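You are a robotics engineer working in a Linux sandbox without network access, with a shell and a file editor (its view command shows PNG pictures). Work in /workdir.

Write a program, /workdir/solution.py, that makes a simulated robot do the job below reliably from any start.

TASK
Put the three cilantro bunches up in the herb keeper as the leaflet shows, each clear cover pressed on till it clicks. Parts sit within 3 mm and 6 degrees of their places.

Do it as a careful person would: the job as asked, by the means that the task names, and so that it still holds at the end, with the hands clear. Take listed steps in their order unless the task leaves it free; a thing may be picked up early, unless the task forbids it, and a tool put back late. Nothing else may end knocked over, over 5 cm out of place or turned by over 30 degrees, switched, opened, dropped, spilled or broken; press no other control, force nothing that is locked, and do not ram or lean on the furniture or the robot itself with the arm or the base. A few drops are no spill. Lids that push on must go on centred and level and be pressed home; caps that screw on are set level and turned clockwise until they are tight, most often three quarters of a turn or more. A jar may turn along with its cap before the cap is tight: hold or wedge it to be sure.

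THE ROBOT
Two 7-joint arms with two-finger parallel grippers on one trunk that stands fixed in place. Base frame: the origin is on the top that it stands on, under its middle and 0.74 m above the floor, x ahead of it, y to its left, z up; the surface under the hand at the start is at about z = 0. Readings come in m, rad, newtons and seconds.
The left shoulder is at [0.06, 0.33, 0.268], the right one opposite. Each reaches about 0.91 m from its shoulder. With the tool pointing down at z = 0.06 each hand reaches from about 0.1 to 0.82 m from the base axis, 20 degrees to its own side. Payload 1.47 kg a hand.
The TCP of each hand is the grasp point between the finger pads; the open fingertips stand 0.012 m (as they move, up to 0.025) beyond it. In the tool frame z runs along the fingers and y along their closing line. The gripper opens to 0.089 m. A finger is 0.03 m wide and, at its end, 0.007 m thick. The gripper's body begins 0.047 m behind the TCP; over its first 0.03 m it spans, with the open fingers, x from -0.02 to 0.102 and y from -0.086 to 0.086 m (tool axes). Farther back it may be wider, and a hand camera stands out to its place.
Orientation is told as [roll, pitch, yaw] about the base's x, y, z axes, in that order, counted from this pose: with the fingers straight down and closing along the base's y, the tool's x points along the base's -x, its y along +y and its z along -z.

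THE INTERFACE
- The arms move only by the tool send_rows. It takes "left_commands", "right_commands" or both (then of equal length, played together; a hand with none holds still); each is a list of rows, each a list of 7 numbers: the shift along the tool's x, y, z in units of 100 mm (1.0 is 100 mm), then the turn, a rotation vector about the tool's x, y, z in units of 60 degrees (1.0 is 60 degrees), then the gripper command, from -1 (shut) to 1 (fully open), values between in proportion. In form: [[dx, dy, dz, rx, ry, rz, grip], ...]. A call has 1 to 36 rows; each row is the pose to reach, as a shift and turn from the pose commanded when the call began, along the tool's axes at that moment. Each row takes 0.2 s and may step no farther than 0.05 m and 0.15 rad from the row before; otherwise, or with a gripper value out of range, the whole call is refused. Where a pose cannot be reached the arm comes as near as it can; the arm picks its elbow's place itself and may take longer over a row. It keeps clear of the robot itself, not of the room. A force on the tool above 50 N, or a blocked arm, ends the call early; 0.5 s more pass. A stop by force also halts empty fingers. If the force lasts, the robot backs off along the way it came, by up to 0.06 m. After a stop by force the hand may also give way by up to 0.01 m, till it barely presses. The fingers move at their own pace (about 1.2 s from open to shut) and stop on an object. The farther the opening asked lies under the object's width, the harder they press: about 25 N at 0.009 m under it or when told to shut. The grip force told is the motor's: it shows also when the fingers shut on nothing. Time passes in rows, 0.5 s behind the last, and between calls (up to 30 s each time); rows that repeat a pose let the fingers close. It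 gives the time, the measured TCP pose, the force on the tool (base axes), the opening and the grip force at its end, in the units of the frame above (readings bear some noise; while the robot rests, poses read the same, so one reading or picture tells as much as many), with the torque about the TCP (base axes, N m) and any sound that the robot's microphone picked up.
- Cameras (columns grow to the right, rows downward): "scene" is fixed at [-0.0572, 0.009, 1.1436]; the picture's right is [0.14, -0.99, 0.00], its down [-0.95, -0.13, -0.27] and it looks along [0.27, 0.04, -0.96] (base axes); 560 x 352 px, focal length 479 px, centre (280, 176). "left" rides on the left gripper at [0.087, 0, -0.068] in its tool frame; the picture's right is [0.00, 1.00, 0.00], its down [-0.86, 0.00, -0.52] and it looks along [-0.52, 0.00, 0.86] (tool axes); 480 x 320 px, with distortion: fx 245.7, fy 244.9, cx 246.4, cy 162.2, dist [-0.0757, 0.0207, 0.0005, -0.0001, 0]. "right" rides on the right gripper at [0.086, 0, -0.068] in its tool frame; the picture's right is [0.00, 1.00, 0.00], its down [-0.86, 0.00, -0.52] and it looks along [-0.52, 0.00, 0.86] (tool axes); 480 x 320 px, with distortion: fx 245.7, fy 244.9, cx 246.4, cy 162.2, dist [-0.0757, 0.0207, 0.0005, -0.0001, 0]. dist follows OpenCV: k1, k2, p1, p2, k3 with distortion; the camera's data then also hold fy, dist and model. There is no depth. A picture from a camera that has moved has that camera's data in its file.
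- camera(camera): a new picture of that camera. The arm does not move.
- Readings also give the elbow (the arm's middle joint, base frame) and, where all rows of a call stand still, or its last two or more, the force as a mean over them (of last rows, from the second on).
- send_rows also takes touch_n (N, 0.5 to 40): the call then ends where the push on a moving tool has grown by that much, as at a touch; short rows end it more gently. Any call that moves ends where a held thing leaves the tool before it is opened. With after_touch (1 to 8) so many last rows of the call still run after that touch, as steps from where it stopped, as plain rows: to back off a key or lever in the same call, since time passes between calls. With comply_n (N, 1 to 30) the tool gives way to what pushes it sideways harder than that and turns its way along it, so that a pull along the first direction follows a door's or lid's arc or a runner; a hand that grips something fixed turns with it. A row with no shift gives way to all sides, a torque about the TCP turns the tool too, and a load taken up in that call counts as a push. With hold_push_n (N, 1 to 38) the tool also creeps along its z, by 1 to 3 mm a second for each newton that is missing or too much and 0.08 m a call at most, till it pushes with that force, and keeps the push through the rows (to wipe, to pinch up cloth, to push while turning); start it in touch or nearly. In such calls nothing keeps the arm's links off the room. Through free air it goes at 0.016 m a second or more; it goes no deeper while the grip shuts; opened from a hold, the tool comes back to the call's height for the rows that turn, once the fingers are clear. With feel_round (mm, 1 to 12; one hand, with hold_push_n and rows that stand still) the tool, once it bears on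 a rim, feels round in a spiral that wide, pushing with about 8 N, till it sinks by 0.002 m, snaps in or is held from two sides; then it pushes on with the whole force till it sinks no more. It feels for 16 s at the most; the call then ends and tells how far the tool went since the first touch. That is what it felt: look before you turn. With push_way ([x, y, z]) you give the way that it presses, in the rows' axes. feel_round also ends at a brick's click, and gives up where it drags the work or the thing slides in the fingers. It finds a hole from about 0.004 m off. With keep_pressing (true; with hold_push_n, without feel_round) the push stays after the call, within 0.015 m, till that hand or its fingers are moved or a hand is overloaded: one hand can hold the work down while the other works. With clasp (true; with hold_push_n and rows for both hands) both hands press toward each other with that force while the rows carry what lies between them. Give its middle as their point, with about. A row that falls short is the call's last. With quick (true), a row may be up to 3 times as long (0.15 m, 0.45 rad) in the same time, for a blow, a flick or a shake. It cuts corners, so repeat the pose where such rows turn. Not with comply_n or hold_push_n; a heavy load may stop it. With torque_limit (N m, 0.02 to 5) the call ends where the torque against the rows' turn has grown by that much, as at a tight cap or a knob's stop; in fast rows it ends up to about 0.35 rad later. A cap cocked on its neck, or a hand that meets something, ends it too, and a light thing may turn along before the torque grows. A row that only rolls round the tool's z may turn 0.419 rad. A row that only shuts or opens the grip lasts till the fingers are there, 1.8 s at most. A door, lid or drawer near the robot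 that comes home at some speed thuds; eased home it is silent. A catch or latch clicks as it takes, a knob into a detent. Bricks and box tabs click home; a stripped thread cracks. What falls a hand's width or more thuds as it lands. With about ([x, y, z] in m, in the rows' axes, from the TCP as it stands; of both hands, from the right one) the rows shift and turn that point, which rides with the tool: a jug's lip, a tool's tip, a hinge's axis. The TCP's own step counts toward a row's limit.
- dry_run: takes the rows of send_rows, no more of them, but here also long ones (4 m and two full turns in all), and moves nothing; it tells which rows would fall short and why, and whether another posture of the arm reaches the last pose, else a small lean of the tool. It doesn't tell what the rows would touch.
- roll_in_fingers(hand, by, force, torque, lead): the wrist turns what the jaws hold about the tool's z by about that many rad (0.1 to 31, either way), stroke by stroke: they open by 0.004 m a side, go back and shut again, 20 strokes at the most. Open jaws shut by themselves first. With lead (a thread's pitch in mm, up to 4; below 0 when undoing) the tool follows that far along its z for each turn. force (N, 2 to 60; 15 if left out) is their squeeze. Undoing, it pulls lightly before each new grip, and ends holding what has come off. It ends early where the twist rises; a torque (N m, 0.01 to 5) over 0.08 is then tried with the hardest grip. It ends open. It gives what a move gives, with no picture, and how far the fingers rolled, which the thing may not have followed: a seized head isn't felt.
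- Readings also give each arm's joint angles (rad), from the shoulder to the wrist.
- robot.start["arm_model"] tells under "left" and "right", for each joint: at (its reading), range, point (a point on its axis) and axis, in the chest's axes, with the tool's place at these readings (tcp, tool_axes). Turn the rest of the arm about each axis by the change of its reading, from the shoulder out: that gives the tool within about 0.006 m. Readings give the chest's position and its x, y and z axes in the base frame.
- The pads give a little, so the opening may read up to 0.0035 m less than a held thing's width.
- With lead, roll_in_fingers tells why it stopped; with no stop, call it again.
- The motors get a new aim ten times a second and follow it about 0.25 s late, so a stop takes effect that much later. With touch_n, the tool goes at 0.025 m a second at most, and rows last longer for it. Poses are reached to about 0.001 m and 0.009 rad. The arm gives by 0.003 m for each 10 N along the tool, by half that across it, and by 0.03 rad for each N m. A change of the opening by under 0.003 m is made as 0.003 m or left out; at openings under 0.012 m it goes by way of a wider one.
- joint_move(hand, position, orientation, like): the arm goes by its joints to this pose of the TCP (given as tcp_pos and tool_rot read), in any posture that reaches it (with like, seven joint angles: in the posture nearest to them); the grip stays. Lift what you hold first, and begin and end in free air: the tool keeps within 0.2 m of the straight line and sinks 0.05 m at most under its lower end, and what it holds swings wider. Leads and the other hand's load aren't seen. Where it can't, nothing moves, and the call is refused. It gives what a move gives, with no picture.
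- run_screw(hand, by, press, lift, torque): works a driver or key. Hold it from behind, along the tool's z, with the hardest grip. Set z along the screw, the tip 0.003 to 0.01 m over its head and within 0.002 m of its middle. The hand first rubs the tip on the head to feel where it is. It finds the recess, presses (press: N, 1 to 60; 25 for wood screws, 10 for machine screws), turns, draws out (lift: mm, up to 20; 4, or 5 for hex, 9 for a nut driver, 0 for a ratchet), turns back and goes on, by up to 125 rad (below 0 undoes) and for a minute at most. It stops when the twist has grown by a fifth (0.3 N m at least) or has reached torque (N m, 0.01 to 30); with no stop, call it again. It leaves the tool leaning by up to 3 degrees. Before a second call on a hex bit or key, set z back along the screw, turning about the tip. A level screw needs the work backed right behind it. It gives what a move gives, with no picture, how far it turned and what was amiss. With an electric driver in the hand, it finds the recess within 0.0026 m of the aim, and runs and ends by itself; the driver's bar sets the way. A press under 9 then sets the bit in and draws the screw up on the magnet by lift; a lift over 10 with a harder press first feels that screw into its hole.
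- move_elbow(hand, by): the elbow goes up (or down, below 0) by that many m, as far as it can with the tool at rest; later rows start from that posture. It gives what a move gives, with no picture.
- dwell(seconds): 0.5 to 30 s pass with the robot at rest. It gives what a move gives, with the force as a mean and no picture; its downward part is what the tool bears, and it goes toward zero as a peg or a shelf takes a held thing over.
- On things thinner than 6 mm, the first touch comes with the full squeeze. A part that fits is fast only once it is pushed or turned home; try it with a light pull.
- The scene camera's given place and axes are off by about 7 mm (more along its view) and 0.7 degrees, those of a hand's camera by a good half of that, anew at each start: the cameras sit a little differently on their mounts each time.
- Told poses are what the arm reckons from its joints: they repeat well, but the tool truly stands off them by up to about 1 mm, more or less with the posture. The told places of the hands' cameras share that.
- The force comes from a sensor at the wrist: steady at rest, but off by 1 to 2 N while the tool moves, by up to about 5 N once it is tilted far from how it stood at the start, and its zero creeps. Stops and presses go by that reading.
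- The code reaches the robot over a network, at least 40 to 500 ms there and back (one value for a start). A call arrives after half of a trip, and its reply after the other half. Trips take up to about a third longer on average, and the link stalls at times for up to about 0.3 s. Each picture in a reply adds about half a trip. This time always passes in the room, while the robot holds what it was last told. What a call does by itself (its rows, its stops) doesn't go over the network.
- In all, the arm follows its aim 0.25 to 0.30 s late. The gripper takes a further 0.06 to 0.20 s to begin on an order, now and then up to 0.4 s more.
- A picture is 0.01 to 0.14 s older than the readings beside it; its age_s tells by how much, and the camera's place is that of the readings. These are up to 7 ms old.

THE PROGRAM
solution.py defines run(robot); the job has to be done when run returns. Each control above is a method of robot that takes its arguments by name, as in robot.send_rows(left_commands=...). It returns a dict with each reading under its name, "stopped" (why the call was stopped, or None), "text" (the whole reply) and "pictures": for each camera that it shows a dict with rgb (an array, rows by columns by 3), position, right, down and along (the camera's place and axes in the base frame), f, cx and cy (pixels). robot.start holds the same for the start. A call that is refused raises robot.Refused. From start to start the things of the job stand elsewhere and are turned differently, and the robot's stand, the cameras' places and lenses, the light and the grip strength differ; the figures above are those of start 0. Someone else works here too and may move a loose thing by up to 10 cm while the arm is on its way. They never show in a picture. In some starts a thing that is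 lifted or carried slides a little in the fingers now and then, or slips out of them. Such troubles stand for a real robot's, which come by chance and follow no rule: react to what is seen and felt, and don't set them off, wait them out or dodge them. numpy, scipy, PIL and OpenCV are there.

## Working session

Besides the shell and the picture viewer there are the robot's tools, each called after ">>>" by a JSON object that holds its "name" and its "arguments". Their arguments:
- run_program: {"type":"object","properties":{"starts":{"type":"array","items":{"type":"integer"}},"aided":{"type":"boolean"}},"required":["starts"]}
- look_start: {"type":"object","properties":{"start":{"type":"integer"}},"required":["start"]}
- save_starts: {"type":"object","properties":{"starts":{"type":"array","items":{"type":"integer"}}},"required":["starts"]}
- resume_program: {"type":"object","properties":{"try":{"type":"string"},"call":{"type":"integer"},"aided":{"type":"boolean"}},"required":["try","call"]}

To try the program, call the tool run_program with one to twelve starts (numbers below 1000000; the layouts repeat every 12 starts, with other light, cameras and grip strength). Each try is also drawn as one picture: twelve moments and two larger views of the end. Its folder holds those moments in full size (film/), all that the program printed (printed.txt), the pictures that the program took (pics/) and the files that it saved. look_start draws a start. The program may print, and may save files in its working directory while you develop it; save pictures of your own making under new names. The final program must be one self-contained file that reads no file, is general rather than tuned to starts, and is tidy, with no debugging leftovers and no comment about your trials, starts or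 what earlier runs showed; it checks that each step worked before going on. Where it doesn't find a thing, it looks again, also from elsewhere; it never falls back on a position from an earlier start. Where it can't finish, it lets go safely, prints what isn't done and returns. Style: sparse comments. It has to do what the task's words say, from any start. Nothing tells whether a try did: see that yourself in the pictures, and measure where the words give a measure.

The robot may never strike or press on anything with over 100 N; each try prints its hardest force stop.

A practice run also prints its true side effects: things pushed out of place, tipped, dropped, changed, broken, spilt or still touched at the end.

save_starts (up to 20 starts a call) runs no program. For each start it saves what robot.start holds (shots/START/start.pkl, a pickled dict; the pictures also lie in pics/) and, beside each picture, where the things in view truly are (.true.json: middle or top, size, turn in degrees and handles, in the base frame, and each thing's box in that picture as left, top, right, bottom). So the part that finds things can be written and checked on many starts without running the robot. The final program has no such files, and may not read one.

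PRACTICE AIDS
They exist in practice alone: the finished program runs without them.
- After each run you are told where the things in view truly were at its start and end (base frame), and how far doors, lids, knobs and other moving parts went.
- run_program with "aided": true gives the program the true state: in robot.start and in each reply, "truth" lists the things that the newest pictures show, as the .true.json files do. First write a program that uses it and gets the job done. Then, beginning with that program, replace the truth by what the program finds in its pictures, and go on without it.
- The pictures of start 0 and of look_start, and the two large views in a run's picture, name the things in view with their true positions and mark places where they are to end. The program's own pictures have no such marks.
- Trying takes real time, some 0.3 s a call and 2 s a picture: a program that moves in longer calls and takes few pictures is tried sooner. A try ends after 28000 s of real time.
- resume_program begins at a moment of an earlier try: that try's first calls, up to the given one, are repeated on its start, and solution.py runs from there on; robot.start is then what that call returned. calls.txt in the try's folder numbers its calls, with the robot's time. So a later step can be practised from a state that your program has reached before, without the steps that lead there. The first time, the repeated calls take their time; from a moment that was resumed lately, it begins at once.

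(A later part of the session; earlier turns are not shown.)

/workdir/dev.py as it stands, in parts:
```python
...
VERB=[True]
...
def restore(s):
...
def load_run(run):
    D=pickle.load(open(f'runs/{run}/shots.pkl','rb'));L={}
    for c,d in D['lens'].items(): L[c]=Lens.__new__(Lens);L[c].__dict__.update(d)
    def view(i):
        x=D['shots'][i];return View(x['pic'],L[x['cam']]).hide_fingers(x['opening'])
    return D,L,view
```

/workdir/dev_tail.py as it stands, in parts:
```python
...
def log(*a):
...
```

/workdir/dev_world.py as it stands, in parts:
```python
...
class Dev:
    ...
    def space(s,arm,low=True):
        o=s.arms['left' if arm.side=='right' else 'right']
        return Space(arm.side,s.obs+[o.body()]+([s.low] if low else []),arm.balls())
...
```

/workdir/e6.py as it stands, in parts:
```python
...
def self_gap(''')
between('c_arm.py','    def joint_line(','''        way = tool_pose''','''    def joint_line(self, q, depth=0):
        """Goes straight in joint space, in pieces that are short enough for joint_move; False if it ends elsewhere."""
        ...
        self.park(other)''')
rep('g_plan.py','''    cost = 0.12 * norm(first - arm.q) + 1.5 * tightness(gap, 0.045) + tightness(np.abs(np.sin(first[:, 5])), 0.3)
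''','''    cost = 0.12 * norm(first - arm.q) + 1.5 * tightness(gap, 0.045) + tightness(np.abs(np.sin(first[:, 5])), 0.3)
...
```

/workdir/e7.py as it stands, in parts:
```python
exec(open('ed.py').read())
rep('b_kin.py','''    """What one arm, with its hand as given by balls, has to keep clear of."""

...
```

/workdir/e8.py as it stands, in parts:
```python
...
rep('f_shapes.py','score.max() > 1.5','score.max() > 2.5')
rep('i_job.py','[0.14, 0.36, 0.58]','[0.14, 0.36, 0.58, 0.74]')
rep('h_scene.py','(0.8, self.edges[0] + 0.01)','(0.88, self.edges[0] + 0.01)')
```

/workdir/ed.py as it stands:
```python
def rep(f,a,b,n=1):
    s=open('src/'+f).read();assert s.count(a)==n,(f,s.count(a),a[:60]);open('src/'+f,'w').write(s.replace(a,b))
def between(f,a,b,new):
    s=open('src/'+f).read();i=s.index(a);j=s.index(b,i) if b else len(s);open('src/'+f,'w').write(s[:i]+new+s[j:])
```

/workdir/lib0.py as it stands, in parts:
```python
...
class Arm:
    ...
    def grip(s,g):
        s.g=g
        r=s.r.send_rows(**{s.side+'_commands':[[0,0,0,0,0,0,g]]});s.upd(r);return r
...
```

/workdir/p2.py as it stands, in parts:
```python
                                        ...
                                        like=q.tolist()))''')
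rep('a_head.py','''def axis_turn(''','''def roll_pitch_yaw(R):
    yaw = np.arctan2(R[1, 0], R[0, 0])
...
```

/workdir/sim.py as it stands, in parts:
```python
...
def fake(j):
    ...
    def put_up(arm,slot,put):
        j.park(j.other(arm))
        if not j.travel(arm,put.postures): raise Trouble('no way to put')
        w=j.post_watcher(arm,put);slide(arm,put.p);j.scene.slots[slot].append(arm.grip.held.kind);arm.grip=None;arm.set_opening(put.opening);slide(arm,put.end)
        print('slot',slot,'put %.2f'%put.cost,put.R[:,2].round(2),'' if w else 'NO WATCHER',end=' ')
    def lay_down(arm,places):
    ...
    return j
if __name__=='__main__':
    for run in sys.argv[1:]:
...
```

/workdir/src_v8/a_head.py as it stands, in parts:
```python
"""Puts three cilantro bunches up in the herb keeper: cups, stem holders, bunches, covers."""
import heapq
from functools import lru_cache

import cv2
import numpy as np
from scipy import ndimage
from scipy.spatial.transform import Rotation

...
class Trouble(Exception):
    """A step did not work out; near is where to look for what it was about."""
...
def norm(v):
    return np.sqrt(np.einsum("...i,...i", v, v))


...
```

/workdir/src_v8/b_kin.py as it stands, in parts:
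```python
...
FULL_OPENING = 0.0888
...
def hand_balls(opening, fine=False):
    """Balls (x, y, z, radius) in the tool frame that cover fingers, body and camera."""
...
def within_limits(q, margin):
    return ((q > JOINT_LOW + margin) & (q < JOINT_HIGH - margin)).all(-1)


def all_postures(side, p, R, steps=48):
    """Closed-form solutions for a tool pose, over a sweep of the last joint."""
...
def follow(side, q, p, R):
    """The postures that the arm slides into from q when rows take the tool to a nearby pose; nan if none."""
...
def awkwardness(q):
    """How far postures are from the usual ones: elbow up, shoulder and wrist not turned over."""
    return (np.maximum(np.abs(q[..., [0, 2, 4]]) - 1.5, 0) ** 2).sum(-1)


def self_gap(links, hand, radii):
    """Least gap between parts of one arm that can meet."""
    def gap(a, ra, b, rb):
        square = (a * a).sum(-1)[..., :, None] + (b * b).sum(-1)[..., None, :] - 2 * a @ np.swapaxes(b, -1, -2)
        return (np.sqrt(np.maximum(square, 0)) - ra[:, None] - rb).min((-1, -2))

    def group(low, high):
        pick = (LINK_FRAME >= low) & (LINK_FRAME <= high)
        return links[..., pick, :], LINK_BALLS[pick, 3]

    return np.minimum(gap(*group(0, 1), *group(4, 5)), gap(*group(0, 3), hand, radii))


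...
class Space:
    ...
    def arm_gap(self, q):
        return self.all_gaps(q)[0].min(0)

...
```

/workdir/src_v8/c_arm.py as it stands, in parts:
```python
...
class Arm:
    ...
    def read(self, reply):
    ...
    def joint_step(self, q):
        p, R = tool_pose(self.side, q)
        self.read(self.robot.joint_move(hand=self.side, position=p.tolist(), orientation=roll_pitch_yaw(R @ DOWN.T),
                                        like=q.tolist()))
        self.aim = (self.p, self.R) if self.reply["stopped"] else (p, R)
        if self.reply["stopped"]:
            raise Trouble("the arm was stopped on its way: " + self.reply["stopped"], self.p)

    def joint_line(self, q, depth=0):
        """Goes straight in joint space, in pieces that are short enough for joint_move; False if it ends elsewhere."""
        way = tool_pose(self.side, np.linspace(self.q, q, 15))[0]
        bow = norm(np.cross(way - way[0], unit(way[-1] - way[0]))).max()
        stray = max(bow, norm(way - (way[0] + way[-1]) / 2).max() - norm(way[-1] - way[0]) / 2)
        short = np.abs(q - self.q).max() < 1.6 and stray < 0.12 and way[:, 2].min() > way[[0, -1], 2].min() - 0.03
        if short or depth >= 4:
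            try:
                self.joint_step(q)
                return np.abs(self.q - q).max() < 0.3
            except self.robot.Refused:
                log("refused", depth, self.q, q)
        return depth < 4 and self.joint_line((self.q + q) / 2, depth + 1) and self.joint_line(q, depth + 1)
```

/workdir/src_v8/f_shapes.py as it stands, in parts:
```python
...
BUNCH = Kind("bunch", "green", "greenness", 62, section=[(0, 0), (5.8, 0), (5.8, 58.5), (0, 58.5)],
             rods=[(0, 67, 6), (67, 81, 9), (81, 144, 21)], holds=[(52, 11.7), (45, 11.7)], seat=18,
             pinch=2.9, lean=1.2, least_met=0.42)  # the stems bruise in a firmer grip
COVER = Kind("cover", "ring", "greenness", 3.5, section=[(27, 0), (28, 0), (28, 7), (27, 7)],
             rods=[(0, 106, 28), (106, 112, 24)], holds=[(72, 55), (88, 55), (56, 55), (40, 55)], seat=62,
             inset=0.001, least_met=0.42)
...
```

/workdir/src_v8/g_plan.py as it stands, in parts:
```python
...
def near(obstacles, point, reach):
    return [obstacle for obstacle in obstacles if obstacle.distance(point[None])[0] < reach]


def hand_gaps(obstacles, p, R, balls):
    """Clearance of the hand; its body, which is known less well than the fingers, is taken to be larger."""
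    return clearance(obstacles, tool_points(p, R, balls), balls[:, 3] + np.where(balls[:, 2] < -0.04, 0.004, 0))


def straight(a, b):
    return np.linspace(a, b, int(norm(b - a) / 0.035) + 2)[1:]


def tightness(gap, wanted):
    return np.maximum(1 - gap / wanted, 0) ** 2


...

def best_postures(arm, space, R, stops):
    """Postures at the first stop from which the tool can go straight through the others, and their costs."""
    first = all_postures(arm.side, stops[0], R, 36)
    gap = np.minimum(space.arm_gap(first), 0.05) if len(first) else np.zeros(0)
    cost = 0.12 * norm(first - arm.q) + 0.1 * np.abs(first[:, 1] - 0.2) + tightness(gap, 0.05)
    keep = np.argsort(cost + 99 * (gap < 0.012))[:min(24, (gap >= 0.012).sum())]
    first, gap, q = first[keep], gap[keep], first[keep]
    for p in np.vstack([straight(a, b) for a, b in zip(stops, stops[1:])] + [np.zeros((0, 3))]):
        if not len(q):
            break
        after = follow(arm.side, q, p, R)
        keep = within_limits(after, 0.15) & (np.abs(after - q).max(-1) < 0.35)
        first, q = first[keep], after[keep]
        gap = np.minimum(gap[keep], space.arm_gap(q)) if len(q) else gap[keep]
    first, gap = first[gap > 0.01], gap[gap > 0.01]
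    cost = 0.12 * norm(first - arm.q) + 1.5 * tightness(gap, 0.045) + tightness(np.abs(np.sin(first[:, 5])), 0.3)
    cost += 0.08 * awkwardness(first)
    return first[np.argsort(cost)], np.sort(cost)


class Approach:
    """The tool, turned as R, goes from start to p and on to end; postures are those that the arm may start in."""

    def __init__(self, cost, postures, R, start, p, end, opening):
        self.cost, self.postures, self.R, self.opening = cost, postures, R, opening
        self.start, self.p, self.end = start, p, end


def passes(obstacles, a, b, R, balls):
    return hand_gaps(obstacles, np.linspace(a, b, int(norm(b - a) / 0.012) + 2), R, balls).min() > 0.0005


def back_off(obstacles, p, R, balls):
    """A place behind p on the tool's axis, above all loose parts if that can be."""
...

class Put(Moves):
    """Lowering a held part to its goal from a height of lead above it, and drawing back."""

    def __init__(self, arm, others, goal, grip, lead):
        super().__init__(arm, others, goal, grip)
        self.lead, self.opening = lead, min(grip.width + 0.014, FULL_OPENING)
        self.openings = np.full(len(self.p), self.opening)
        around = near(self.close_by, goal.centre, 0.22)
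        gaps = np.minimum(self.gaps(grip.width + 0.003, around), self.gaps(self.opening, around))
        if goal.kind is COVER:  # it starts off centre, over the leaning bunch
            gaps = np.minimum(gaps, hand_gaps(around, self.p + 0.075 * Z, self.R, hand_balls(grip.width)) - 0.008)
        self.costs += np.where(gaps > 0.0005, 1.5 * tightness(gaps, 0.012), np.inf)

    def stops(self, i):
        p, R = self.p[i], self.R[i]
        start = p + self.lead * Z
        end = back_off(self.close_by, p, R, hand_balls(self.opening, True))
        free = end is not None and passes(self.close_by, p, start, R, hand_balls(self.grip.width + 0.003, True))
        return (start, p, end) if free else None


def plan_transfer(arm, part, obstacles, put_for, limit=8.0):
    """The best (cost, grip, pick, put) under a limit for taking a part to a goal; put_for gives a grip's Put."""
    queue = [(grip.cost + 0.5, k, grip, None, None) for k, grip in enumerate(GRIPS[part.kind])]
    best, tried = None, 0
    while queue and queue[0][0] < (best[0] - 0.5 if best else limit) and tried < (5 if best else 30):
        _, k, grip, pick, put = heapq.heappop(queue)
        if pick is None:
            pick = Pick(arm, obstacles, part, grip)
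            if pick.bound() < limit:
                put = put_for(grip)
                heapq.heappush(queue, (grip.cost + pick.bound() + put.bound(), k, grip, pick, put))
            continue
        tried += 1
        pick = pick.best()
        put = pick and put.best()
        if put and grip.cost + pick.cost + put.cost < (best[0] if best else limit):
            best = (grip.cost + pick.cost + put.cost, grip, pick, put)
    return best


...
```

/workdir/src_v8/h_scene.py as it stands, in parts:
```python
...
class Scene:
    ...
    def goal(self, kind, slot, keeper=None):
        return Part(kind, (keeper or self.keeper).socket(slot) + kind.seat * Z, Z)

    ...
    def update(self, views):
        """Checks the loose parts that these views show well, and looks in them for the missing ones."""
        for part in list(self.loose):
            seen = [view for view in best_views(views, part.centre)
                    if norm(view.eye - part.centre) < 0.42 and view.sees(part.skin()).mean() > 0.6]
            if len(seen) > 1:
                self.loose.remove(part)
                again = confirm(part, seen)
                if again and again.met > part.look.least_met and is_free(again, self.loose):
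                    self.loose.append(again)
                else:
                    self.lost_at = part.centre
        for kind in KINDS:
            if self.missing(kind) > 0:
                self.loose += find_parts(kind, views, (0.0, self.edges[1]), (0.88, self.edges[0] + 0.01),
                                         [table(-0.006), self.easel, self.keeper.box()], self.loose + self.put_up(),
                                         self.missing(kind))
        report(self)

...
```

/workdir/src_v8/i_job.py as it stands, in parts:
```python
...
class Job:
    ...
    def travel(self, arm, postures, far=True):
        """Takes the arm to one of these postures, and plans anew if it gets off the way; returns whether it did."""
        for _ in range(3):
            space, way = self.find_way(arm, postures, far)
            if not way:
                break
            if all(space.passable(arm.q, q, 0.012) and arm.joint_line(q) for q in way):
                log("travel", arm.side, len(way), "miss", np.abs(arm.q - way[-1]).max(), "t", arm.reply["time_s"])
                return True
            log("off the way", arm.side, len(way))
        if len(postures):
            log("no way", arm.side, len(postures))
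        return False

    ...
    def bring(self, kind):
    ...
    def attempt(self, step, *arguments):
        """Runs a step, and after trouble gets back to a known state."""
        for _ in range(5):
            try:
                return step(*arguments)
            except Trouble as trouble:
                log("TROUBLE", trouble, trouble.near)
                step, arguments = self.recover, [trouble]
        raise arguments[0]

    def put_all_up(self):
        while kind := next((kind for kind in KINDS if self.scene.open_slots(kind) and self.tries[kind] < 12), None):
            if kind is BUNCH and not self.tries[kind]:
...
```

```bash
cd /workdir; cat > p.py <<'EOF'
from ed import *
rep('h_scene.py','''the missing ones."""
        for part in list(self.loose):''','''the missing ones."""
        if len(views) < 2:
            return
        for part in list(self.loose):''')
rep('b_kin.py','''def self_gap(''','''def shoulder_play(q):
    """Near 0, the elbow has to swing widely for a small move of the tool."""
    return np.hypot(np.sin(q[..., 1]), np.cos(q[..., 2]))


def self_gap(''')
between('g_plan.py','def best_postures(','class Approach:','''def best_postures(arm, space, R, stops):
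    """Postures at the first stop from which the tool can go straight through the others, and their costs."""
    def room(q):
        return np.minimum(space.arm_gap(q), 0.1 * (shoulder_play(q) - 0.2)) if len(q) else np.zeros(0)

    first = all_postures(arm.side, stops[0], R, 36)
    gap = room(first)
    cost = 0.12 * norm(first - arm.q) + 0.1 * np.abs(first[:, 1] - 0.2) + tightness(gap, 0.05)
    keep = np.argsort(cost + 99 * (gap < 0.012))[:min(24, (gap >= 0.012).sum())]
    first, gap, q = first[keep], gap[keep], first[keep]
    for p in np.vstack([straight(a, b) for a, b in zip(stops, stops[1:])] + [np.zeros((0, 3))]):
        if not len(q):
            break
        after = follow(arm.side, q, p, R)
        keep = within_limits(after, 0.15) & (np.abs(after - q).max(-1) < 0.35)
        first, q = first[keep], after[keep]
        gap = np.minimum(gap[keep], room(q))
    first, gap = first[gap > 0.01], gap[gap > 0.01]
    cost = 0.12 * norm(first - arm.q) + 1.5 * tightness(gap, 0.045) + tightness(np.abs(np.sin(first[:, 5])), 0.3)
    cost += 0.08 * awkwardness(first)
    return first[np.argsort(cost)], np.sort(cost)


''')
between('g_plan.py','class Put(Moves):','def plan_transfer(','''class Put(Moves):
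    """Lowering a held part to its goal from a height of lead above it, and drawing back."""

    def __init__(self, arm, others, goal, grip, lead):
        super().__init__(arm, others, goal, grip)
        self.lead = lead
        around = near(self.close_by, goal.centre, 0.22)
        shut = self.gaps(grip.width + 0.003, around)
        if goal.kind is COVER:  # it starts off centre, over the leaning bunch
            shut = np.minimum(shut, hand_gaps(around, self.p + 0.075 * Z, self.R, hand_balls(grip.width)) - 0.008)
        # a bunch's leaves catch on fingers that are not opened wide
        play, risk = np.array([(0.044, 0), (0.034, 0.3), (0.014, 1.5)] if goal.kind is BUNCH else [(0.014, 0)]).T
        openings = np.minimum(grip.width + play, FULL_OPENING)
        gaps = np.array([np.minimum(shut, self.gaps(opening, around)) for opening in openings])
        costs = np.where(gaps > 0.0005, 1.5 * tightness(gaps, 0.012) + risk[:, None], np.inf)
        self.openings, self.costs = openings[costs.argmin(0)], self.costs + costs.min(0)

    def stops(self, i):
        p, R = self.p[i], self.R[i]
        start = p + self.lead * Z
        end = back_off(self.close_by, p, R, hand_balls(self.openings[i], True))
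        free = end is not None and passes(self.close_by, p, start, R, hand_balls(self.grip.width + 0.003, True))
        return (start, p, end) if free else None


''')
EOF
python3 p.py; cat t1.py; (timeout 550 python3 sim.py 032_start204 032_start217 032_start218 032_start221 032_start222 032_start223 > o1.txt 2>&1 &) ; timeout 550 python3 sim.py 032_start224 031_start207 031_start208 031_start213 031_start214 031_start215 > o2.txt 2>&1; sleep 5; cut -c1-150 o1.txt o2.txt | grep -v "cup\|holder"
```

```text
exec(open('dev.py').read())
rows=[]
for f in sorted(glob.glob('runs/029_start*/shots.pkl')+glob.glob('runs/03[123]_start*/shots.pkl')):
    S=pickle.load(open(f,'rb'))['shots']
    for a,b in zip(S,S[2:]):
        if a['cam']==b['cam'] and 4<b['call']-a['call']<14:
            s=a['cam'];o='left' if s=='right' else 'right'
            if np.abs(a['q'][o]-b['q'][o]).max()<.01 and a['openings'][s]<b['openings'][s]-.005:
                q0,q1=a['q'][s],b['q'][s];p,R=tool_pose(s,q1);p0,R0=tool_pose(s,q0)
                if norm(rotvec(R.T@R0))>.2: continue
                h=norm(R[:2,2])
                t=norm((p-p0)[:2])/h if h>.2 else .08
                low=p+t*R[:,2];Q=[q0]
                for x in np.vstack([straight(p0,low),straight(low,p)]): Q.append(follow(s,Q[-1],x,R))
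                Q=np.array(Q)
                if np.isfinite(Q).all():
                    e=link_frames(s,q1)[0][3]-link_frames(s,Q[-1])[0][3];k=np.abs(Q[:,1]).argmin()
                    rows.append([s=='right',norm(e),e[1],Q[k,1],np.sin(Q[k,0]),np.sin(Q[k,2]),np.abs(Q[-1]-q0).max(),np.abs(np.diff(Q,axis=0)).max(),link_frames(s,q1)[0][3][1]])
rows=np.array(rows);print(len(rows));print('right |e| ey q2 sinq1 sinq3 dq step elby');print(rows[np.argsort(-rows[:,1])[:22]].round(2))
haz=(np.abs(rows[:,3])<.3)&(np.abs(rows[:,4])>.6);print(haz.sum(),np.percentile(rows[haz,1],[50,90,100]),np.percentile(rows[~haz,1],[50,90,99,100]))
032_start204
  runs [inf, inf, np.float64(0.082)]
0s
  take right bunch [ 0.23 -0.19  0.03] grip 0.21 pick 1.30 [-0.97  0.   -0.26] slot 0 put 1.70 [-0.74  0.62 -0.26]  21s
  take right bunch [ 0.23 -0.26  0.03] grip 0.65 pick 1.15 [-0.91  0.   -0.42] slot 1 put 1.47 [-0.89  0.16 -0.42]  9s
  take right bunch [ 0.23 -0.34  0.03] grip 0.91 pick 1.19 [ 0.97  0.   -0.26] slot 2 put 1.93 [-0.91  0.33 -0.26]  4s
  take right cover [ 0.39 -0.42  0.04] grip 0.93 pick 0.86 [-0.71  0.   -0.71] slot 0 put 0.79 [ 0.61 -0.35 -0.71]  12s
  take right cover [ 0.44 -0.17  0.04] grip 1.75 pick 0.91 [ 0.97  0.   -0.26] slot 1 put 1.73 [-0.95  0.17 -0.26]  9s
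  take right cover [ 0.43 -0.04  0.03] grip 1.10 pick 1.46 [ 0.82  0.   -0.57] slot 2 put 0.46 [-0.81  0.14 -0.57]  10s
032_start217
  runs [np.float64(0.102), inf, np.float64(0.057)]
0s
  take right bunch [ 0.29 -0.45  0.03] grip 0.65 pick 0.34 [-0.91  0.   -0.42] slot 0 put 1.43 [-0.69  0.58 -0.42]  7s
  take right bunch [ 0.29 -0.37  0.03] grip 0.46 pick 0.56 [ 0.97  0.   -0.26] slot 1 put 1.89 [-0.74  0.62 -0.26]  8s
  take right bunch [ 0.29 -0.3   0.03] grip 0.46 pick 1.08 [ 0.97  0.   -0.26] slot 2 put 1.38 [-0.74  0.62 -0.26]  3s
  take right cover [ 0.42 -0.24  0.04] grip 0.85 pick 0.73 [-0.82  0.   -0.57] slot 0 put 0.88 [ 0.41 -0.71 -0.57]  29s
  take right cover [ 0.44 -0.56  0.03] grip 0.69 pick 0.75 [-0.5   0.   -0.87] slot 1 put 0.40 [ 0.25 -0.43 -0.87]  4s
  take right cover [ 0.45 -0.22  0.03] grip 1.10 pick 0.34 [ 0.82  0.   -0.57] slot 2 put 0.66 [-0.14  0.81 -0.57]  2s
032_start218
  runs [inf, inf, inf]
0s
  take right bunch [ 0.23 -0.41  0.03] grip 0.65 pick 0.27 [-0.91  0.   -0.42] slot 0 put 1.66 [-0.58  0.69 -0.42]  8s
  take right bunch [ 0.23 -0.34  0.03] grip 0.65 pick 1.22 [-0.91  0.   -0.42] slot 1 put 1.52 [-0.89  0.16 -0.42]  11s
  take right bunch [ 0.23 -0.26  0.03] grip 0.46 pick 0.78 [ 0.97  0.   -0.26] slot 2 put 1.89 [-0.91  0.33 -0.26]  4s
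  take right cover [ 0.37 -0.4   0.04] grip 1.10 pick 0.69 [ 0.82  0.   -0.57] slot 0 put 1.87 [ 0.81 -0.14 -0.57]  15s
  take right cover [ 0.48 -0.32  0.04] grip 1.40 pick 1.27 [-0.91  0.   -0.42] slot 1 put 1.19 [-0.89  0.16 -0.42]  5s
  take right cover [ 0.38 -0.16  0.03] grip 1.20 pick 0.52 [-0.97  0.   -0.26] slot 2 put 0.55 [-0.95  0.17 -0.26]  2s
032_start221
  runs [inf, np.float64(0.085), inf]
0s
  take right bunch [ 0.23 -0.44  0.03] grip 0.66 pick 0.50 [-0.97  0.   -0.26] slot 0 put 1.53 [-0.74  0.62 -0.26]  14s
  take right bunch [ 0.23 -0.36  0.03] grip 0.65 pick 1.05 [-0.91  0.   -0.42] slot 1 put 1.30 [-0.89  0.16 -0.42]  8s
  take right bunch [ 0.23 -0.29  0.03] grip 0.65 pick 1.30 [-0.91  0.   -0.42] slot 2 put 1.42 [-0.69  0.58 -0.42]  5s
  take right cover [ 0.39 -0.12  0.03] grip 0.93 pick 0.70 [-0.71  0.   -0.71] slot 0 put 0.39 [-0.7   0.12 -0.71]  5s
  take right cover [ 0.2  -0.14  0.03] grip 1.40 pick 1.78 [-0.97  0.   -0.26] slot 1 put 0.93 [-0.97  0.   -0.26]  4s
  take right cover [ 0.42 -0.47  0.04] grip 2.38 pick 1.10 [-1.  0. -0.] slot 2 put 0.76 [-0.87  0.5  -0.  ]  4s
032_start222
  runs [np.float64(0.08), np.float64(0.019), np.float64(0.046)]
  take right cover [ 0.48 -0.46  0.04] grip 0.85 pick 0.64 [-0.82  0.   -0.57] LAY [ 0.58 -0.37  0.  ] [0. 0. 1.] 10s
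  take right bunch [ 0.29 -0.32  0.03] grip 0.65 pick 1.18 [-0.91  0.   -0.42] slot 0 put 1.92 [-0.45  0.78 -0.42]  61s
  take right bunch [ 0.28 -0.47  0.03] grip 0.65 pick 0.65 [-0.91  0.   -0.42] slot 1 put 1.47 [-0.58  0.69 -0.42]  7s
  take right bunch [ 0.28 -0.4   0.03] grip 0.65 pick 0.65 [-0.91  0.   -0.42] slot 2 put 1.59 [-0.85  0.31 -0.42]  4s
  take right cover [ 0.58 -0.37  0.  ] grip 0.50 pick 0.40 [ 0.  0. -1.] slot 0 put 0.51 [ 0.  0. -1.]  14s
  take right cover [ 0.42 -0.53  0.04] grip 0.93 pick 0.61 [-0.71  0.   -0.71] slot 1 put 0.61 [-0.35  0.61 -0.71]  6s
  take right cover [ 0.47 -0.23  0.04] grip 0.90 pick 0.57 [-0.91  0.   -0.42] slot 2 put 0.58 [-0.31  0.85 -0.42]  2s
032_start223
  runs [inf, inf, inf]
0s
  take right bunch [ 0.27 -0.43  0.03] grip 0.66 pick 0.35 [-0.97  0.   -0.26] slot 0 put 1.66 [-0.62  0.74 -0.26]  14s
  take right bunch [ 0.29 -0.28  0.03] grip 0.21 pick 0.80 [-0.97  0.   -0.26] slot 1 put 1.32 [-0.84  0.48 -0.26]  3s
  take right bunch [ 0.28 -0.35  0.03] grip 0.65 pick 1.03 [-0.91  0.   -0.42] slot 2 put 1.43 [-0.58  0.69 -0.42]  3s
  take right cover [ 0.45 -0.38  0.01] grip 0.50 pick 0.33 [ 0.  0. -1.] slot 0 put 0.51 [ 0.  0. -1.]  4s
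  take right cover [ 0.43 -0.47  0.01] grip 0.50 pick 0.18 [ 0.  0. -1.] slot 1 put 0.20 [ 0.  0. -1.]  1s
  take right cover [ 0.53 -0.24  0.03] grip 1.40 pick 0.80 [-0.97  0.   -0.26] slot 2 put 0.70 [-0.74  0.62 -0.26]  2s
032_start224
  runs [inf, inf, inf]
0s
  take right bunch [ 0.28 -0.36  0.03] grip 0.21 pick 0.43 [-0.97  0.   -0.26] slot 0 put 1.74 [-0.84  0.48 -0.26]  9s
  take right bunch [ 0.28 -0.44  0.03] grip 0.21 pick 0.78 [-0.97  0.   -0.26] slot 1 put 1.44 [-0.62  0.74 -0.26]  3s
  take right bunch [ 0.28 -0.29  0.03] grip 0.21 pick 0.88 [-0.97  0.   -0.26] slot 2 put 1.37 [-0.62  0.74 -0.26]  2s
  take right cover [ 0.45 -0.45  0.01] grip 0.50 pick 0.30 [ 0.  0. -1.] slot 0 put 0.49 [ 0.  0. -1.]  2s
  take right cover [ 0.54 -0.17  0.03] grip 1.40 pick 0.52 [-0.91  0.   -0.42] slot 1 put 0.87 [-0.89  0.16 -0.42]  4s
  take right cover [ 0.48 -0.36  0.04] grip 1.10 pick 1.98 [-0.91  0.   -0.42] slot 2 put 0.43 [-0.89  0.16 -0.42]  2s
031_start207
  runs [np.float64(0.061), np.float64(0.125), inf]
0s
  take right bunch [ 0.28 -0.29  0.03] grip 0.21 pick 0.88 [-0.97  0.   -0.26] slot 0 put 1.46 [-0.62  0.74 -0.26]  4s
  take right bunch [ 0.28 -0.36  0.03] grip 0.21 pick 1.04 [-0.97  0.   -0.26] slot 1 put 1.32 [-0.84  0.48 -0.26]  3s
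  take right bunch [ 0.28 -0.44  0.03] grip 0.46 pick 0.82 [ 0.97  0.   -0.26] slot 2 put 1.92 [-0.74  0.62 -0.26]  4s
  take right cover [ 0.47 -0.19  0.04] grip 0.93 pick 0.58 [-0.71  0.   -0.71] slot 0 put 0.73 [ 0.45 -0.54 -0.71]  14s
  take right cover [ 0.38 -0.49  0.04] grip 0.69 pick 0.85 [-0.5   0.   -0.87] slot 1 put 0.33 [ 0.25 -0.43 -0.87]  36s
  take right cover [ 0.21 -0.14  0.03] grip 1.98 pick 1.48 [ 1.  0. -0.] slot 2 put 1.58 [-0.77  0.64 -0.  ]  4s
031_start208
  runs [np.float64(0.029), np.float64(0.026), inf]
  take right cover [ 0.49 -0.41  0.04] grip 0.85 pick 0.37 [-0.82  0.   -0.57] LAY [ 0.58 -0.33  0.  ] [0. 0. 1.] 5s
  take right bunch [ 0.29 -0.46  0.03] grip 0.65 pick 0.52 [-0.91  0.   -0.42] slot 0 put 1.61 [-0.45  0.78 -0.42]  20s
  take right bunch [ 0.28 -0.38  0.03] grip 0.21 pick 0.95 [-0.97  0.   -0.26] slot 1 put 1.48 [-0.62  0.74 -0.26]  5s
  take right bunch [ 0.28 -0.31  0.03] grip 0.65 pick 1.04 [-0.91  0.   -0.42] slot 2 put 1.31 [-0.78  0.45 -0.42]  3s
  take right cover [ 0.58 -0.33  0.  ] grip 0.50 pick 0.23 [ 0.  0. -1.] slot 0 put 0.43 [ 0.  0. -1.]  15s
  take right cover [ 0.36 -0.29  0.04] grip 0.93 pick 0.80 [-0.71  0.   -0.71] slot 1 put 0.44 [-0.35  0.61 -0.71]  9s
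  take right cover [ 0.52 -0.44  0.04] grip 1.40 pick 1.43 [-0.97  0.   -0.26] slot 2 put 0.55 [-0.62  0.74 -0.26]  2s
031_start213
  runs [inf, np.float64(0.015), np.float64(0.085)]
  take right cover [ 0.47 -0.42  0.04] grip 1.98 pick 0.42 [ 1.  0. -0.] LAY [ 0.2  -0.15  0.  ] [0. 0. 1.] 10s
  take right bunch [ 0.28 -0.46  0.03] grip 0.46 pick 0.92 [ 0.97  0.   -0.26] slot 0 put 1.55 [-0.74  0.62 -0.26]  19s
  take right bunch [ 0.29 -0.31  0.03] grip 0.46 pick 0.87 [ 0.97  0.   -0.26] slot 1 put 1.36 [-0.74  0.62 -0.26]  5s
  take right bunch [ 0.29 -0.38  0.03] grip 0.46 pick 0.90 [ 0.97  0.   -0.26] slot 2 put 1.40 [-0.84  0.48 -0.26]  4s
  take right cover [ 0.2  -0.15  0.  ] grip 0.55 pick 0.40 [ 0.26  0.   -0.97] slot 0 put 0.50 [-0.17  0.2  -0.97]  6s
  take right cover [ 0.43 -0.31  0.04] grip 1.40 pick 1.26 [-0.91  0.   -0.42] slot 1 put 1.21 [-0.89  0.16 -0.42]  5s
  take right cover [ 0.38 -0.26  0.04] grip 0.85 pick 0.58 [-0.82  0.   -0.57] slot 2 put 0.44 [-0.81  0.14 -0.57]  1s
031_start214
  runs [np.float64(0.052), np.float64(0.024), np.float64(0.03)]
  take right cover [ 0.45 -0.35  0.04] grip 1.95 pick 0.82 [ 0.91  0.   -0.42] LAY [ 0.58 -0.37  0.  ] [0. 0. 1.] 3s
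  take right bunch [ 0.28 -0.37  0.03] grip 0.46 pick 0.71 [ 0.97  0.   -0.26] slot 0 put 2.00 [-0.48  0.84 -0.26]  42s
  take right bunch [ 0.28 -0.44  0.03] grip 0.91 pick 0.54 [ 0.97  0.   -0.26] slot 1 put 1.40 [-0.62  0.74 -0.26]  8s
  take right bunch [ 0.28 -0.29  0.03] grip 0.46 pick 0.92 [ 0.97  0.   -0.26] slot 2 put 1.44 [-0.84  0.48 -0.26]  3s
  take right cover [ 0.58 -0.37  0.  ] grip 0.50 pick 0.31 [ 0.  0. -1.] slot 0 put 0.50 [ 0.  0. -1.]  3s
  take right cover [ 0.46 -0.18  0.04] grip 1.15 pick 0.36 [-0.82  0.   -0.57] slot 1 put 0.66 [ 0.82 -0.   -0.57]  5s
  take right cover [ 0.43 -0.45  0.04] grip 1.10 pick 1.43 [-0.91  0.   -0.42] slot 2 put 0.91 [-0.45  0.78 -0.42]  2s
031_start215
  runs [np.float64(0.03), np.float64(0.058), np.float64(0.037)]
  take right cover [ 0.44 -0.52  0.04] grip 2.00 pick 1.09 [ 0.82  0.   -0.57] LAY [ 0.58 -0.35  0.  ] [0. 0. 1.] 5s
  take right bunch [ 0.28 -0.36  0.03] grip 0.21 pick 0.65 [-0.97  0.   -0.26] slot 0 put 1.77 [-0.74  0.62 -0.26]  12s
  take right bunch [ 0.28 -0.44  0.03] grip 0.21 pick 0.92 [-0.97  0.   -0.26] slot 1 put 1.34 [-0.84  0.48 -0.26]  4s
  take right bunch [ 0.28 -0.29  0.03] grip 0.46 pick 0.51 [ 0.97  0.   -0.26] slot 2 put 2.13 [-0.84  0.48 -0.26]  4s
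  take right cover [ 0.58 -0.35  0.  ] grip 0.50 pick 0.31 [ 0.  0. -1.] slot 0 put 0.52 [ 0.  0. -1.]  6s
  take right cover [ 0.49 -0.22  0.04] grip 1.29 pick 0.36 [-0.82  0.   -0.57] slot 1 put 1.15 [ 0.82 -0.   -0.57]  5s
  take right cover [ 0.44 -0.33  0.04] grip 1.20 pick 0.45 [-0.97  0.   -0.26] slot 2 put 0.84 [-0.84  0.48 -0.26]  2s
```

```bash
cd /workdir; cat > t3.py <<'EOF'
exec(open('sim.py').read().replace("if __name__=='__main__':","if 0:").replace("'put %.2f'%put.cost,","'put %.2f'%put.cost,'open %.3f'%put.opening,'back %.3f'%norm(put.end-put.p),"))
VERB[0]=False
for run in sys.argv[1:]:
    snaps=load_run(run)[0]['snaps'];s=next(s for s in snaps if all(len(k)==2 for k in s['slots']))
    j=fake(restore(s));print(run)
    for _ in range(3):
        t=time.time();j.bring(BUNCH);print('%.0fs'%(time.time()-t),flush=True)
EOF
(timeout 300 python3 t3.py 033_start229 033_start230 033_start231 > o1.txt 2>&1 &) ; timeout 300 python3 t3.py 033_start232 033_start233 033_start234 033_start235 > o2.txt 2>&1; sleep 3; cut -c1-190 o1.txt o2.txt; grep -h "^put" runs/033_start23[34]/log.txt | sed -n '7,9p;19,22p'
```

```text
033_start229
  take right bunch [ 0.29 -0.3   0.03] grip 0.65 pick 0.62 [-0.91  0.   -0.42] slot 0 put 1.57 open 0.056 back 0.150 [-0.69  0.58 -0.42]  20s
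  take right bunch [ 0.29 -0.37  0.03] grip 0.46 pick 0.67 [ 0.97  0.   -0.26] slot 1 put 1.89 open 0.056 back 0.150 [-0.84  0.48 -0.26]  8s
  take right bunch [ 0.29 -0.45  0.03] grip 0.46 pick 0.98 [ 0.97  0.   -0.26] slot 2 put 1.39 open 0.056 back 0.150 [-0.84  0.48 -0.26]  3s
033_start230
  take right bunch [ 0.23 -0.41  0.03] grip 0.65 pick 0.50 [-0.91  0.   -0.42] slot 0 put 1.45 open 0.056 back 0.150 [-0.58  0.69 -0.42]  7s
  take right bunch [ 0.23 -0.26  0.03] grip 0.65 pick 1.20 [-0.91  0.   -0.42] slot 1 put 1.55 open 0.056 back 0.060 [-0.89  0.16 -0.42]  11s
  take right bunch [ 0.23 -0.33  0.03] grip 0.65 pick 1.54 [-0.91  0.   -0.42] slot 2 put 1.53 open 0.056 back 0.150 [-0.58  0.69 -0.42]  3s
033_start231
  take right bunch [ 0.28 -0.44  0.03] grip 0.21 pick 0.59 [-0.97  0.   -0.26] slot 0 put 1.68 open 0.056 back 0.150 [-0.62  0.74 -0.26]  8s
  take right bunch [ 0.28 -0.36  0.03] grip 0.21 pick 1.04 [-0.97  0.   -0.26] slot 1 put 1.32 open 0.056 back 0.150 [-0.84  0.48 -0.26]  4s
  take right bunch [ 0.28 -0.29  0.03] grip 0.46 pick 0.81 [ 0.97  0.   -0.26] slot 2 put 1.92 open 0.056 back 0.150 [-0.84  0.48 -0.26]  4s
033_start232
  take right bunch [ 0.29 -0.46  0.03] grip 0.65 pick 0.29 [-0.91  0.   -0.42] slot 0 put 1.59 open 0.056 back 0.150 [-0.45  0.78 -0.42]  12s
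  take right bunch [ 0.27 -0.31  0.03] grip 0.65 pick 0.98 [-0.91  0.   -0.42] slot 1 put 1.35 open 0.056 back 0.150 [-0.58  0.69 -0.42]  9s
  take right bunch [ 0.28 -0.39  0.03] grip 0.46 pick 0.62 [ 0.97  0.   -0.26] slot 2 put 2.17 open 0.056 back 0.060 [-0.91  0.33 -0.26]  3s
033_start233
  take right bunch [ 0.23 -0.44  0.03] grip 0.21 pick 0.61 [-0.97  0.   -0.26] slot 0 put 1.64 open 0.056 back 0.150 [-0.74  0.62 -0.26]  6s
  take right bunch [ 0.23 -0.36  0.03] grip 0.65 pick 1.14 [-0.91  0.   -0.42] slot 1 put 1.30 open 0.056 back 0.150 [-0.89  0.16 -0.42]  7s
  take right bunch [ 0.23 -0.29  0.03] grip 0.65 pick 1.33 [-0.91  0.   -0.42] slot 2 put 1.42 open 0.056 back 0.150 [-0.69  0.58 -0.42]  3s
033_start234
  take right bunch [ 0.28 -0.4   0.03] grip 0.65 pick 0.73 [-0.91  0.   -0.42] slot 0 put 1.73 open 0.056 back 0.150 [-0.45  0.78 -0.42]  35s
  take right bunch [ 0.28 -0.47  0.03] grip 0.65 pick 0.53 [-0.91  0.   -0.42] slot 1 put 1.35 open 0.056 back 0.150 [-0.58  0.69 -0.42]  4s
  take right bunch [ 0.29 -0.32  0.03] grip 0.46 pick 0.86 [ 0.97  0.   -0.26] slot 2 put 2.06 open 0.056 back 0.150 [-0.84  0.48 -0.26]  5s
033_start235
  take right bunch [ 0.28 -0.35  0.03] grip 0.46 pick 0.77 [ 0.97  0.   -0.26] slot 0 put 1.60 open 0.056 back 0.150 [-0.48  0.84 -0.26]  21s
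  take right bunch [ 0.29 -0.28  0.03] grip 0.21 pick 0.66 [-0.97  0.   -0.26] slot 1 put 1.89 open 0.056 back 0.150 [-0.84  0.48 -0.26]  6s
  take right bunch [ 0.27 -0.43  0.03] grip 0.65 pick 0.66 [-0.91  0.   -0.42] slot 2 put 1.46 open 0.056 back 0.150 [-0.58  0.69 -0.42]  3s
put 0 1.6422 [-0.7399, 0.6209, -0.2588] [0.1983, -0.1664, -0.9659]
put 1 1.4233 [-0.4532, 0.7849, -0.4226] [-0.2113, 0.366, 0.9063]
put 2 1.6878 [-0.4532, 0.7849, -0.4226] [0.2113, -0.366, -0.9063]
put 0 1.7278 [-0.4532, 0.7849, -0.4226] [0.2113, -0.366, -0.9063]
put 0 1.651 [-0.4532, 0.7849, -0.4226] [0.2113, -0.366, -0.9063]
put 1 1.6914 [-0.4532, 0.7849, -0.4226] [0.2113, -0.366, -0.9063]
put 2 1.7521 [-0.1677, 0.9513, -0.2588] [0.0449, -0.2549, -0.9659]
```

```bash
cd /workdir; grep -n "TROUBLE\|slots\|seated\|pressed\|^top\|^take\|^loose" runs/033_start229/log.txt | sed -n '22,80p' | cut -c1-210; tail -22 runs/033_start229/log.txt | cut -c1-160
```

```text
409:loose co(421,-236,37|90|0.77) co(449,-216,28|89|0.60) bu(289,-373,30|87|0.64) bu(289,-448,29|88|0.58) co(442,-555,36|90|0.74) cpu 63
421:loose co(421,-236,37|90|0.77) co(449,-216,28|89|0.60) co(442,-555,36|90|0.74) bu(289,-373,29|90|0.71) bu(289,-448,29|90|0.77) cpu 64
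423:take right bunch [0.2893, -0.3728, 0.0289] [1.0, 0.0026, -0.003] grip [0.0097, 0.0, 0.0103] [0.9659, 0.0, -0.2588] costs 0.4583 0.7475 R [-0.2617, -0.0007, -0.9652] [0.9652, 0.0025, -0.2617]
461:loose co(442,-555,36|90|0.74) bu(289,-448,29|90|0.77) co(421,-236,37|90|0.75) co(449,-216,27|89|0.73) cpu 74
472:loose bu(289,-448,29|90|0.77) co(421,-236,37|90|0.75) co(449,-216,27|89|0.73) co(442,-555,35|89|0.77) cpu 74
474:take right bunch [0.2895, -0.4479, 0.0291] [1.0, 0.0033, -0.0034] grip [0.0097, 0.0, 0.0103] [0.9659, 0.0, -0.2588] costs 0.4583 0.9022 R [-0.2621, -0.0009, -0.965] [0.965, 0.0032, -0.2621]
499:TROUBLE the bunch is not in its place [0.3494, -0.1582, 0.08]
518:loose co(449,-216,27|89|0.73) co(442,-555,35|89|0.77) co(422,-235,36|90|0.64) cpu 78
523:seated stem holder 0.3541 0.1124 [0.0008, -0.0013, 0.0011] [0.0019, 0.0504, 0.9987]
526:top stem holder [0.2, 0.2, 7.1]
528:pressed [0.9, 0.0, 5.7]
529:slots [3, 3, 1]
547:loose co(449,-216,27|89|0.73) co(442,-555,35|89|0.77) co(422,-236,35|90|0.77) cpu 82
570:loose co(442,-555,35|89|0.77) co(449,-216,28|89|0.55) co(421,-236,37|90|0.59) cpu 87
578:loose co(442,-555,35|89|0.77) co(449,-216,28|89|0.55) co(421,-236,37|90|0.59) cpu 88
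590:loose co(442,-555,35|89|0.77) co(449,-216,28|89|0.55) co(421,-236,37|90|0.59) cpu 89
606:loose co(442,-555,35|89|0.77) co(448,-216,27|90|0.72) co(421,-236,37|90|0.70) cpu 91
625:loose co(448,-216,27|90|0.72) co(421,-236,37|90|0.70) co(443,-556,35|89|0.70) cpu 95
634:loose co(448,-216,27|90|0.72) co(421,-236,37|90|0.70) co(443,-556,35|89|0.70) cpu 96
641:loose co(448,-216,27|90|0.72) co(421,-236,37|90|0.70) co(443,-556,35|89|0.70) cpu 97
650:loose co(448,-216,27|90|0.72) co(421,-236,37|90|0.70) co(443,-556,35|89|0.70) cpu 97
669:loose co(448,-216,27|90|0.72) co(421,-236,37|90|0.70) co(443,-556,35|89|0.70) cpu 100
682:loose co(448,-216,27|90|0.72) co(421,-236,37|90|0.70) co(443,-556,35|89|0.70) cpu 101
    ~~~~~~~~~~~^^^^^^
  File "solution.py", line 1788, in search
    self.scene.update(self.look_around(spot))
    ~~~~~~~~~~~~~~~~~^^^^^^^^^^^^^^^^^^^^^^^^
  File "solution.py", line 1581, in update
    self.loose += find_parts(kind, views, (0.0, self.edges[1]), (0.88, self.edges[0] + 0.01),
                  ~~~~~~~~~~^^^^^^^^^^^^^^^^^^^^^^^^^^^^^^^^^^^^^^^^^^^^^^^^^^^^^^^^^^^^^^^^^
                             [table(-0.006), self.easel, self.keeper.box()], self.loose + self.put_up(),
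                             ^^^^^^^^^^^^^^^^^^^^^^^^^^^^^^^^^^^^^^^^^^^^^^^^^^^^^^^^^^^^^^^^^^^^^^^^^^^
                             self.missing(kind))
                             ^^^^^^^^^^^^^^^^^^^
  File "solution.py", line 1243, in find_parts
    places, scores = probe(views, low, high, 0.004, [pattern for _, _, pattern in rests])
                     ~~~~~^^^^^^^^^^^^^^^^^^^^^^^^^^^^^^^^^^^^^^^^^^^^^^^^^^^^^^^^^^^^^^^
  File "solution.py", line 744, in probe
    layers[channel, k] = plans.prod(1).sum(0) / (plans[:, 1].sum(0) + 0.4)
                         ~~~~~~~~~~^^^
    return umr_prod(a, axis, dtype, out, keepdims, initial, where)
numpy.exceptions.AxisError: axis 1 is out of bounds for array of dimension 1

end cpu 101.7212 MB 309 t 722.5
```

```bash
cd /workdir; cat fin_truth.py; timeout 120 python3 fin_truth.py 033 2>&1 | cut -c1-200 | head -50
```

```text
import pickle,glob,sys,numpy as np
for d in sorted(sum([glob.glob('runs/%s_*'%r) for r in sys.argv[1:]],[])):
    D=pickle.load(open(d+'/shots.pkl','rb'));T=D['shots'][-1]['truth'];K=D['keeper']
    b=[t for x in D['shots'] if x['truth'] for t in x['truth'] if 'base' in t['name']][-1]['centre']
    out={}
    for t in T:
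        if t['name'].split()[-1] in('cup','holder','bunch','cover') and t['centre'][2]>.04:
            e=min(np.hypot(t['centre'][0]-b[0],t['centre'][1]-b[1]-k*.085) for k in(-1,0,1))
            out.setdefault(t['name'].split()[-1],[]).append('%.1f/%d'%(e*1000,t['tilt']))
    print(d[5:],out)
033_start229 {'cup': ['1.0/0', '4.1/14', '1.0/0'], 'holder': ['0.0/0', '10.4/14', '1.0/0'], 'bunch': ['3.6/6', '4.2/7', '20.4/21']}
033_start230 {'cup': ['1.0/0', '1.4/0', '1.0/0'], 'holder': ['0.0/0', '1.0/0', '1.4/0'], 'bunch': ['2.2/3', '2.2/0', '1.0/4'], 'cover': ['1.0/0', '1.4/0', '1.0/0']}
033_start231 {'cup': ['1.0/0', '1.0/0', '1.0/0'], 'holder': ['1.4/0', '1.0/0', '1.0/0'], 'bunch': ['2.8/4', '2.2/0', '1.4/3'], 'cover': ['1.0/0', '1.0/0', '1.0/0']}
033_start232 {'cup': ['1.0/0', '0.0/0', '1.0/0'], 'holder': ['1.0/0', '1.4/0', '1.4/0'], 'bunch': ['1.0/3', '1.4/0', '2.0/3'], 'cover': ['1.0/0', '1.0/0', '0.0/0']}
033_start233 {'cup': ['1.0/0', '1.0/0', '1.0/0'], 'holder': ['1.4/0', '1.4/0', '1.0/0'], 'bunch': ['1.4/3', '1.4/3', '1.4/0'], 'cover': ['1.0/0', '1.0/0', '1.0/0']}
033_start234 {'cup': ['1.4/0', '1.0/0', '1.0/0'], 'holder': ['0.0/0', '1.0/0', '1.4/0'], 'bunch': ['2.2/0', '1.4/2', '1.0/3'], 'cover': ['1.4/0', '1.0/0', '1.0/0']}
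033_start235 {'cup': ['2.0/0', '0.0/0', '1.0/0'], 'holder': ['2.0/0', '1.0/0', '1.4/0'], 'bunch': ['2.0/0', '1.4/4', '1.4/3'], 'cover': ['2.0/0', '0.0/0', '1.0/0']}
033_start236 {'cup': ['0.0/0', '1.0/0', '0.0/0'], 'holder': ['1.0/0', '1.4/0', '0.0/0'], 'bunch': ['2.2/0', '2.2/3', '1.0/0'], 'cover': ['0.0/0', '1.0/0', '0.0/0']}
```

```bash
cd /workdir; cat > p.py <<'EOF'
from ed import *
rep('i_job.py','''        if len(postures):
            log("no way", arm.side, len(postures))
''','''        log("no way", arm.side, len(postures))
''')
rep('c_arm.py','''            try:
                self.joint_step(q)
                return np.abs(self.q - q).max() < 0.3
            except self.robot.Refused:
                log("refused", depth, self.q, q)
''','''            with suppress(self.robot.Refused):
                self.joint_step(q)
                return np.abs(self.q - q).max() < 0.3
            log("refused", depth, self.q, q)
''')
rep('a_head.py','import heapq\n','import heapq\nfrom contextlib import suppress\n')
rep('i_job.py','''                step, arguments = self.recover, [trouble]
''','''                step, arguments = self.recover, [trouble]
            except ValueError as error:
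                log("TROUBLE", traceback.format_exc())
                step, arguments = self.recover, [Trouble(f"the pictures made no sense: {error}")]
''')
rep('i_job.py','''    except Trouble as trouble:
        print("Stopped:", trouble)''','''    except (Trouble, ValueError) as trouble:
        print("Stopped:", trouble)''')
EOF
python3 p.py; cat > fin.py <<'EOF'
import ast,glob,sys
s=''.join(open(f).read() for f in sorted(glob.glob('src/*.py')))
L=s.split('\n');drop=set()
for n in ast.walk(ast.parse(s)):
    if isinstance(n,ast.Expr) and isinstance(n.value,ast.Call) and getattr(n.value.func,'id','') in('log','report','report_part'):
        drop|=set(range(n.lineno-1,n.end_lineno))
out='\n'.join(l for i,l in enumerate(L) if i not in drop).rstrip()+'\n'
t=ast.parse(out);open(sys.argv[1],'w').write(out)
names={n.id for n in ast.walk(t) if isinstance(n,ast.Name) and isinstance(n.ctx,ast.Load)}|{n.attr for n in ast.walk(t) if isinstance(n,ast.Attribute) and isinstance(n.ctx,ast.Load)}|{n.value for n in ast.walk(t) if isinstance(n,ast.Constant) and isinstance(n.value,str)}
for n in ast.walk(t):
    if isinstance(n,(ast.FunctionDef,ast.ClassDef)) and n.name not in names and not n.name.startswith('__'): print('unused def',n.name)
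    if isinstance(n,ast.Attribute) and isinstance(n.ctx,ast.Store) and n.attr not in names: print('unused attr',n.attr)
    if isinstance(n,(ast.Import,ast.ImportFrom)):
        for a in n.names:
            if (a.asname or a.name) not in names: print('unused import',a.name)
    if isinstance(n,ast.FunctionDef):
        ld={m.id for m in ast.walk(n) if isinstance(m,ast.Name) and isinstance(m.ctx,ast.Load)}
        st={m.id for m in ast.walk(n) if isinstance(m,ast.Name) and isinstance(m.ctx,ast.Store)}|{a.arg for a in n.args.args}
        if st-ld-{'_','self'}: print('unused in',n.name,st-ld-{'_','self'})
for n in t.body:
    if isinstance(n,ast.Assign):
        for m in ast.walk(n):
            if isinstance(m,ast.Name) and isinstance(m.ctx,ast.Store) and m.id not in names: print('unused const',m.id)
print(len(out.split('\n')),'lines; longest',max(map(len,out.split('\n'))))
EOF
python3 fin.py final.py; awk 'length>120{print FILENAME": "FNR": "length}' final.py
```

```text
unused import ndimage
unused in edges {'channel', 'x'}
unused in edges {'channel', 'x'}
unused in place {'view'}
unused in place {'view'}
unused attr squeeze
unused const _
2122 lines; longest 127
final.py: 1110: 124
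final.py: 1297: 125
final.py: 1525: 122
final.py: 1594: 121
final.py: 1732: 121
final.py: 2109: 127
```

```bash
cd /workdir; cat > p.py <<'EOF'
from ed import *
rep('a_head.py','from scipy import ndimage\n','')
EOF
python3 p.py; grep -n "ndimage" src/*.py dev_tail.py dev.py; rm -rf src_v9; cp -r src src_v9; ./mk.sh
```

```text
(no output)
```

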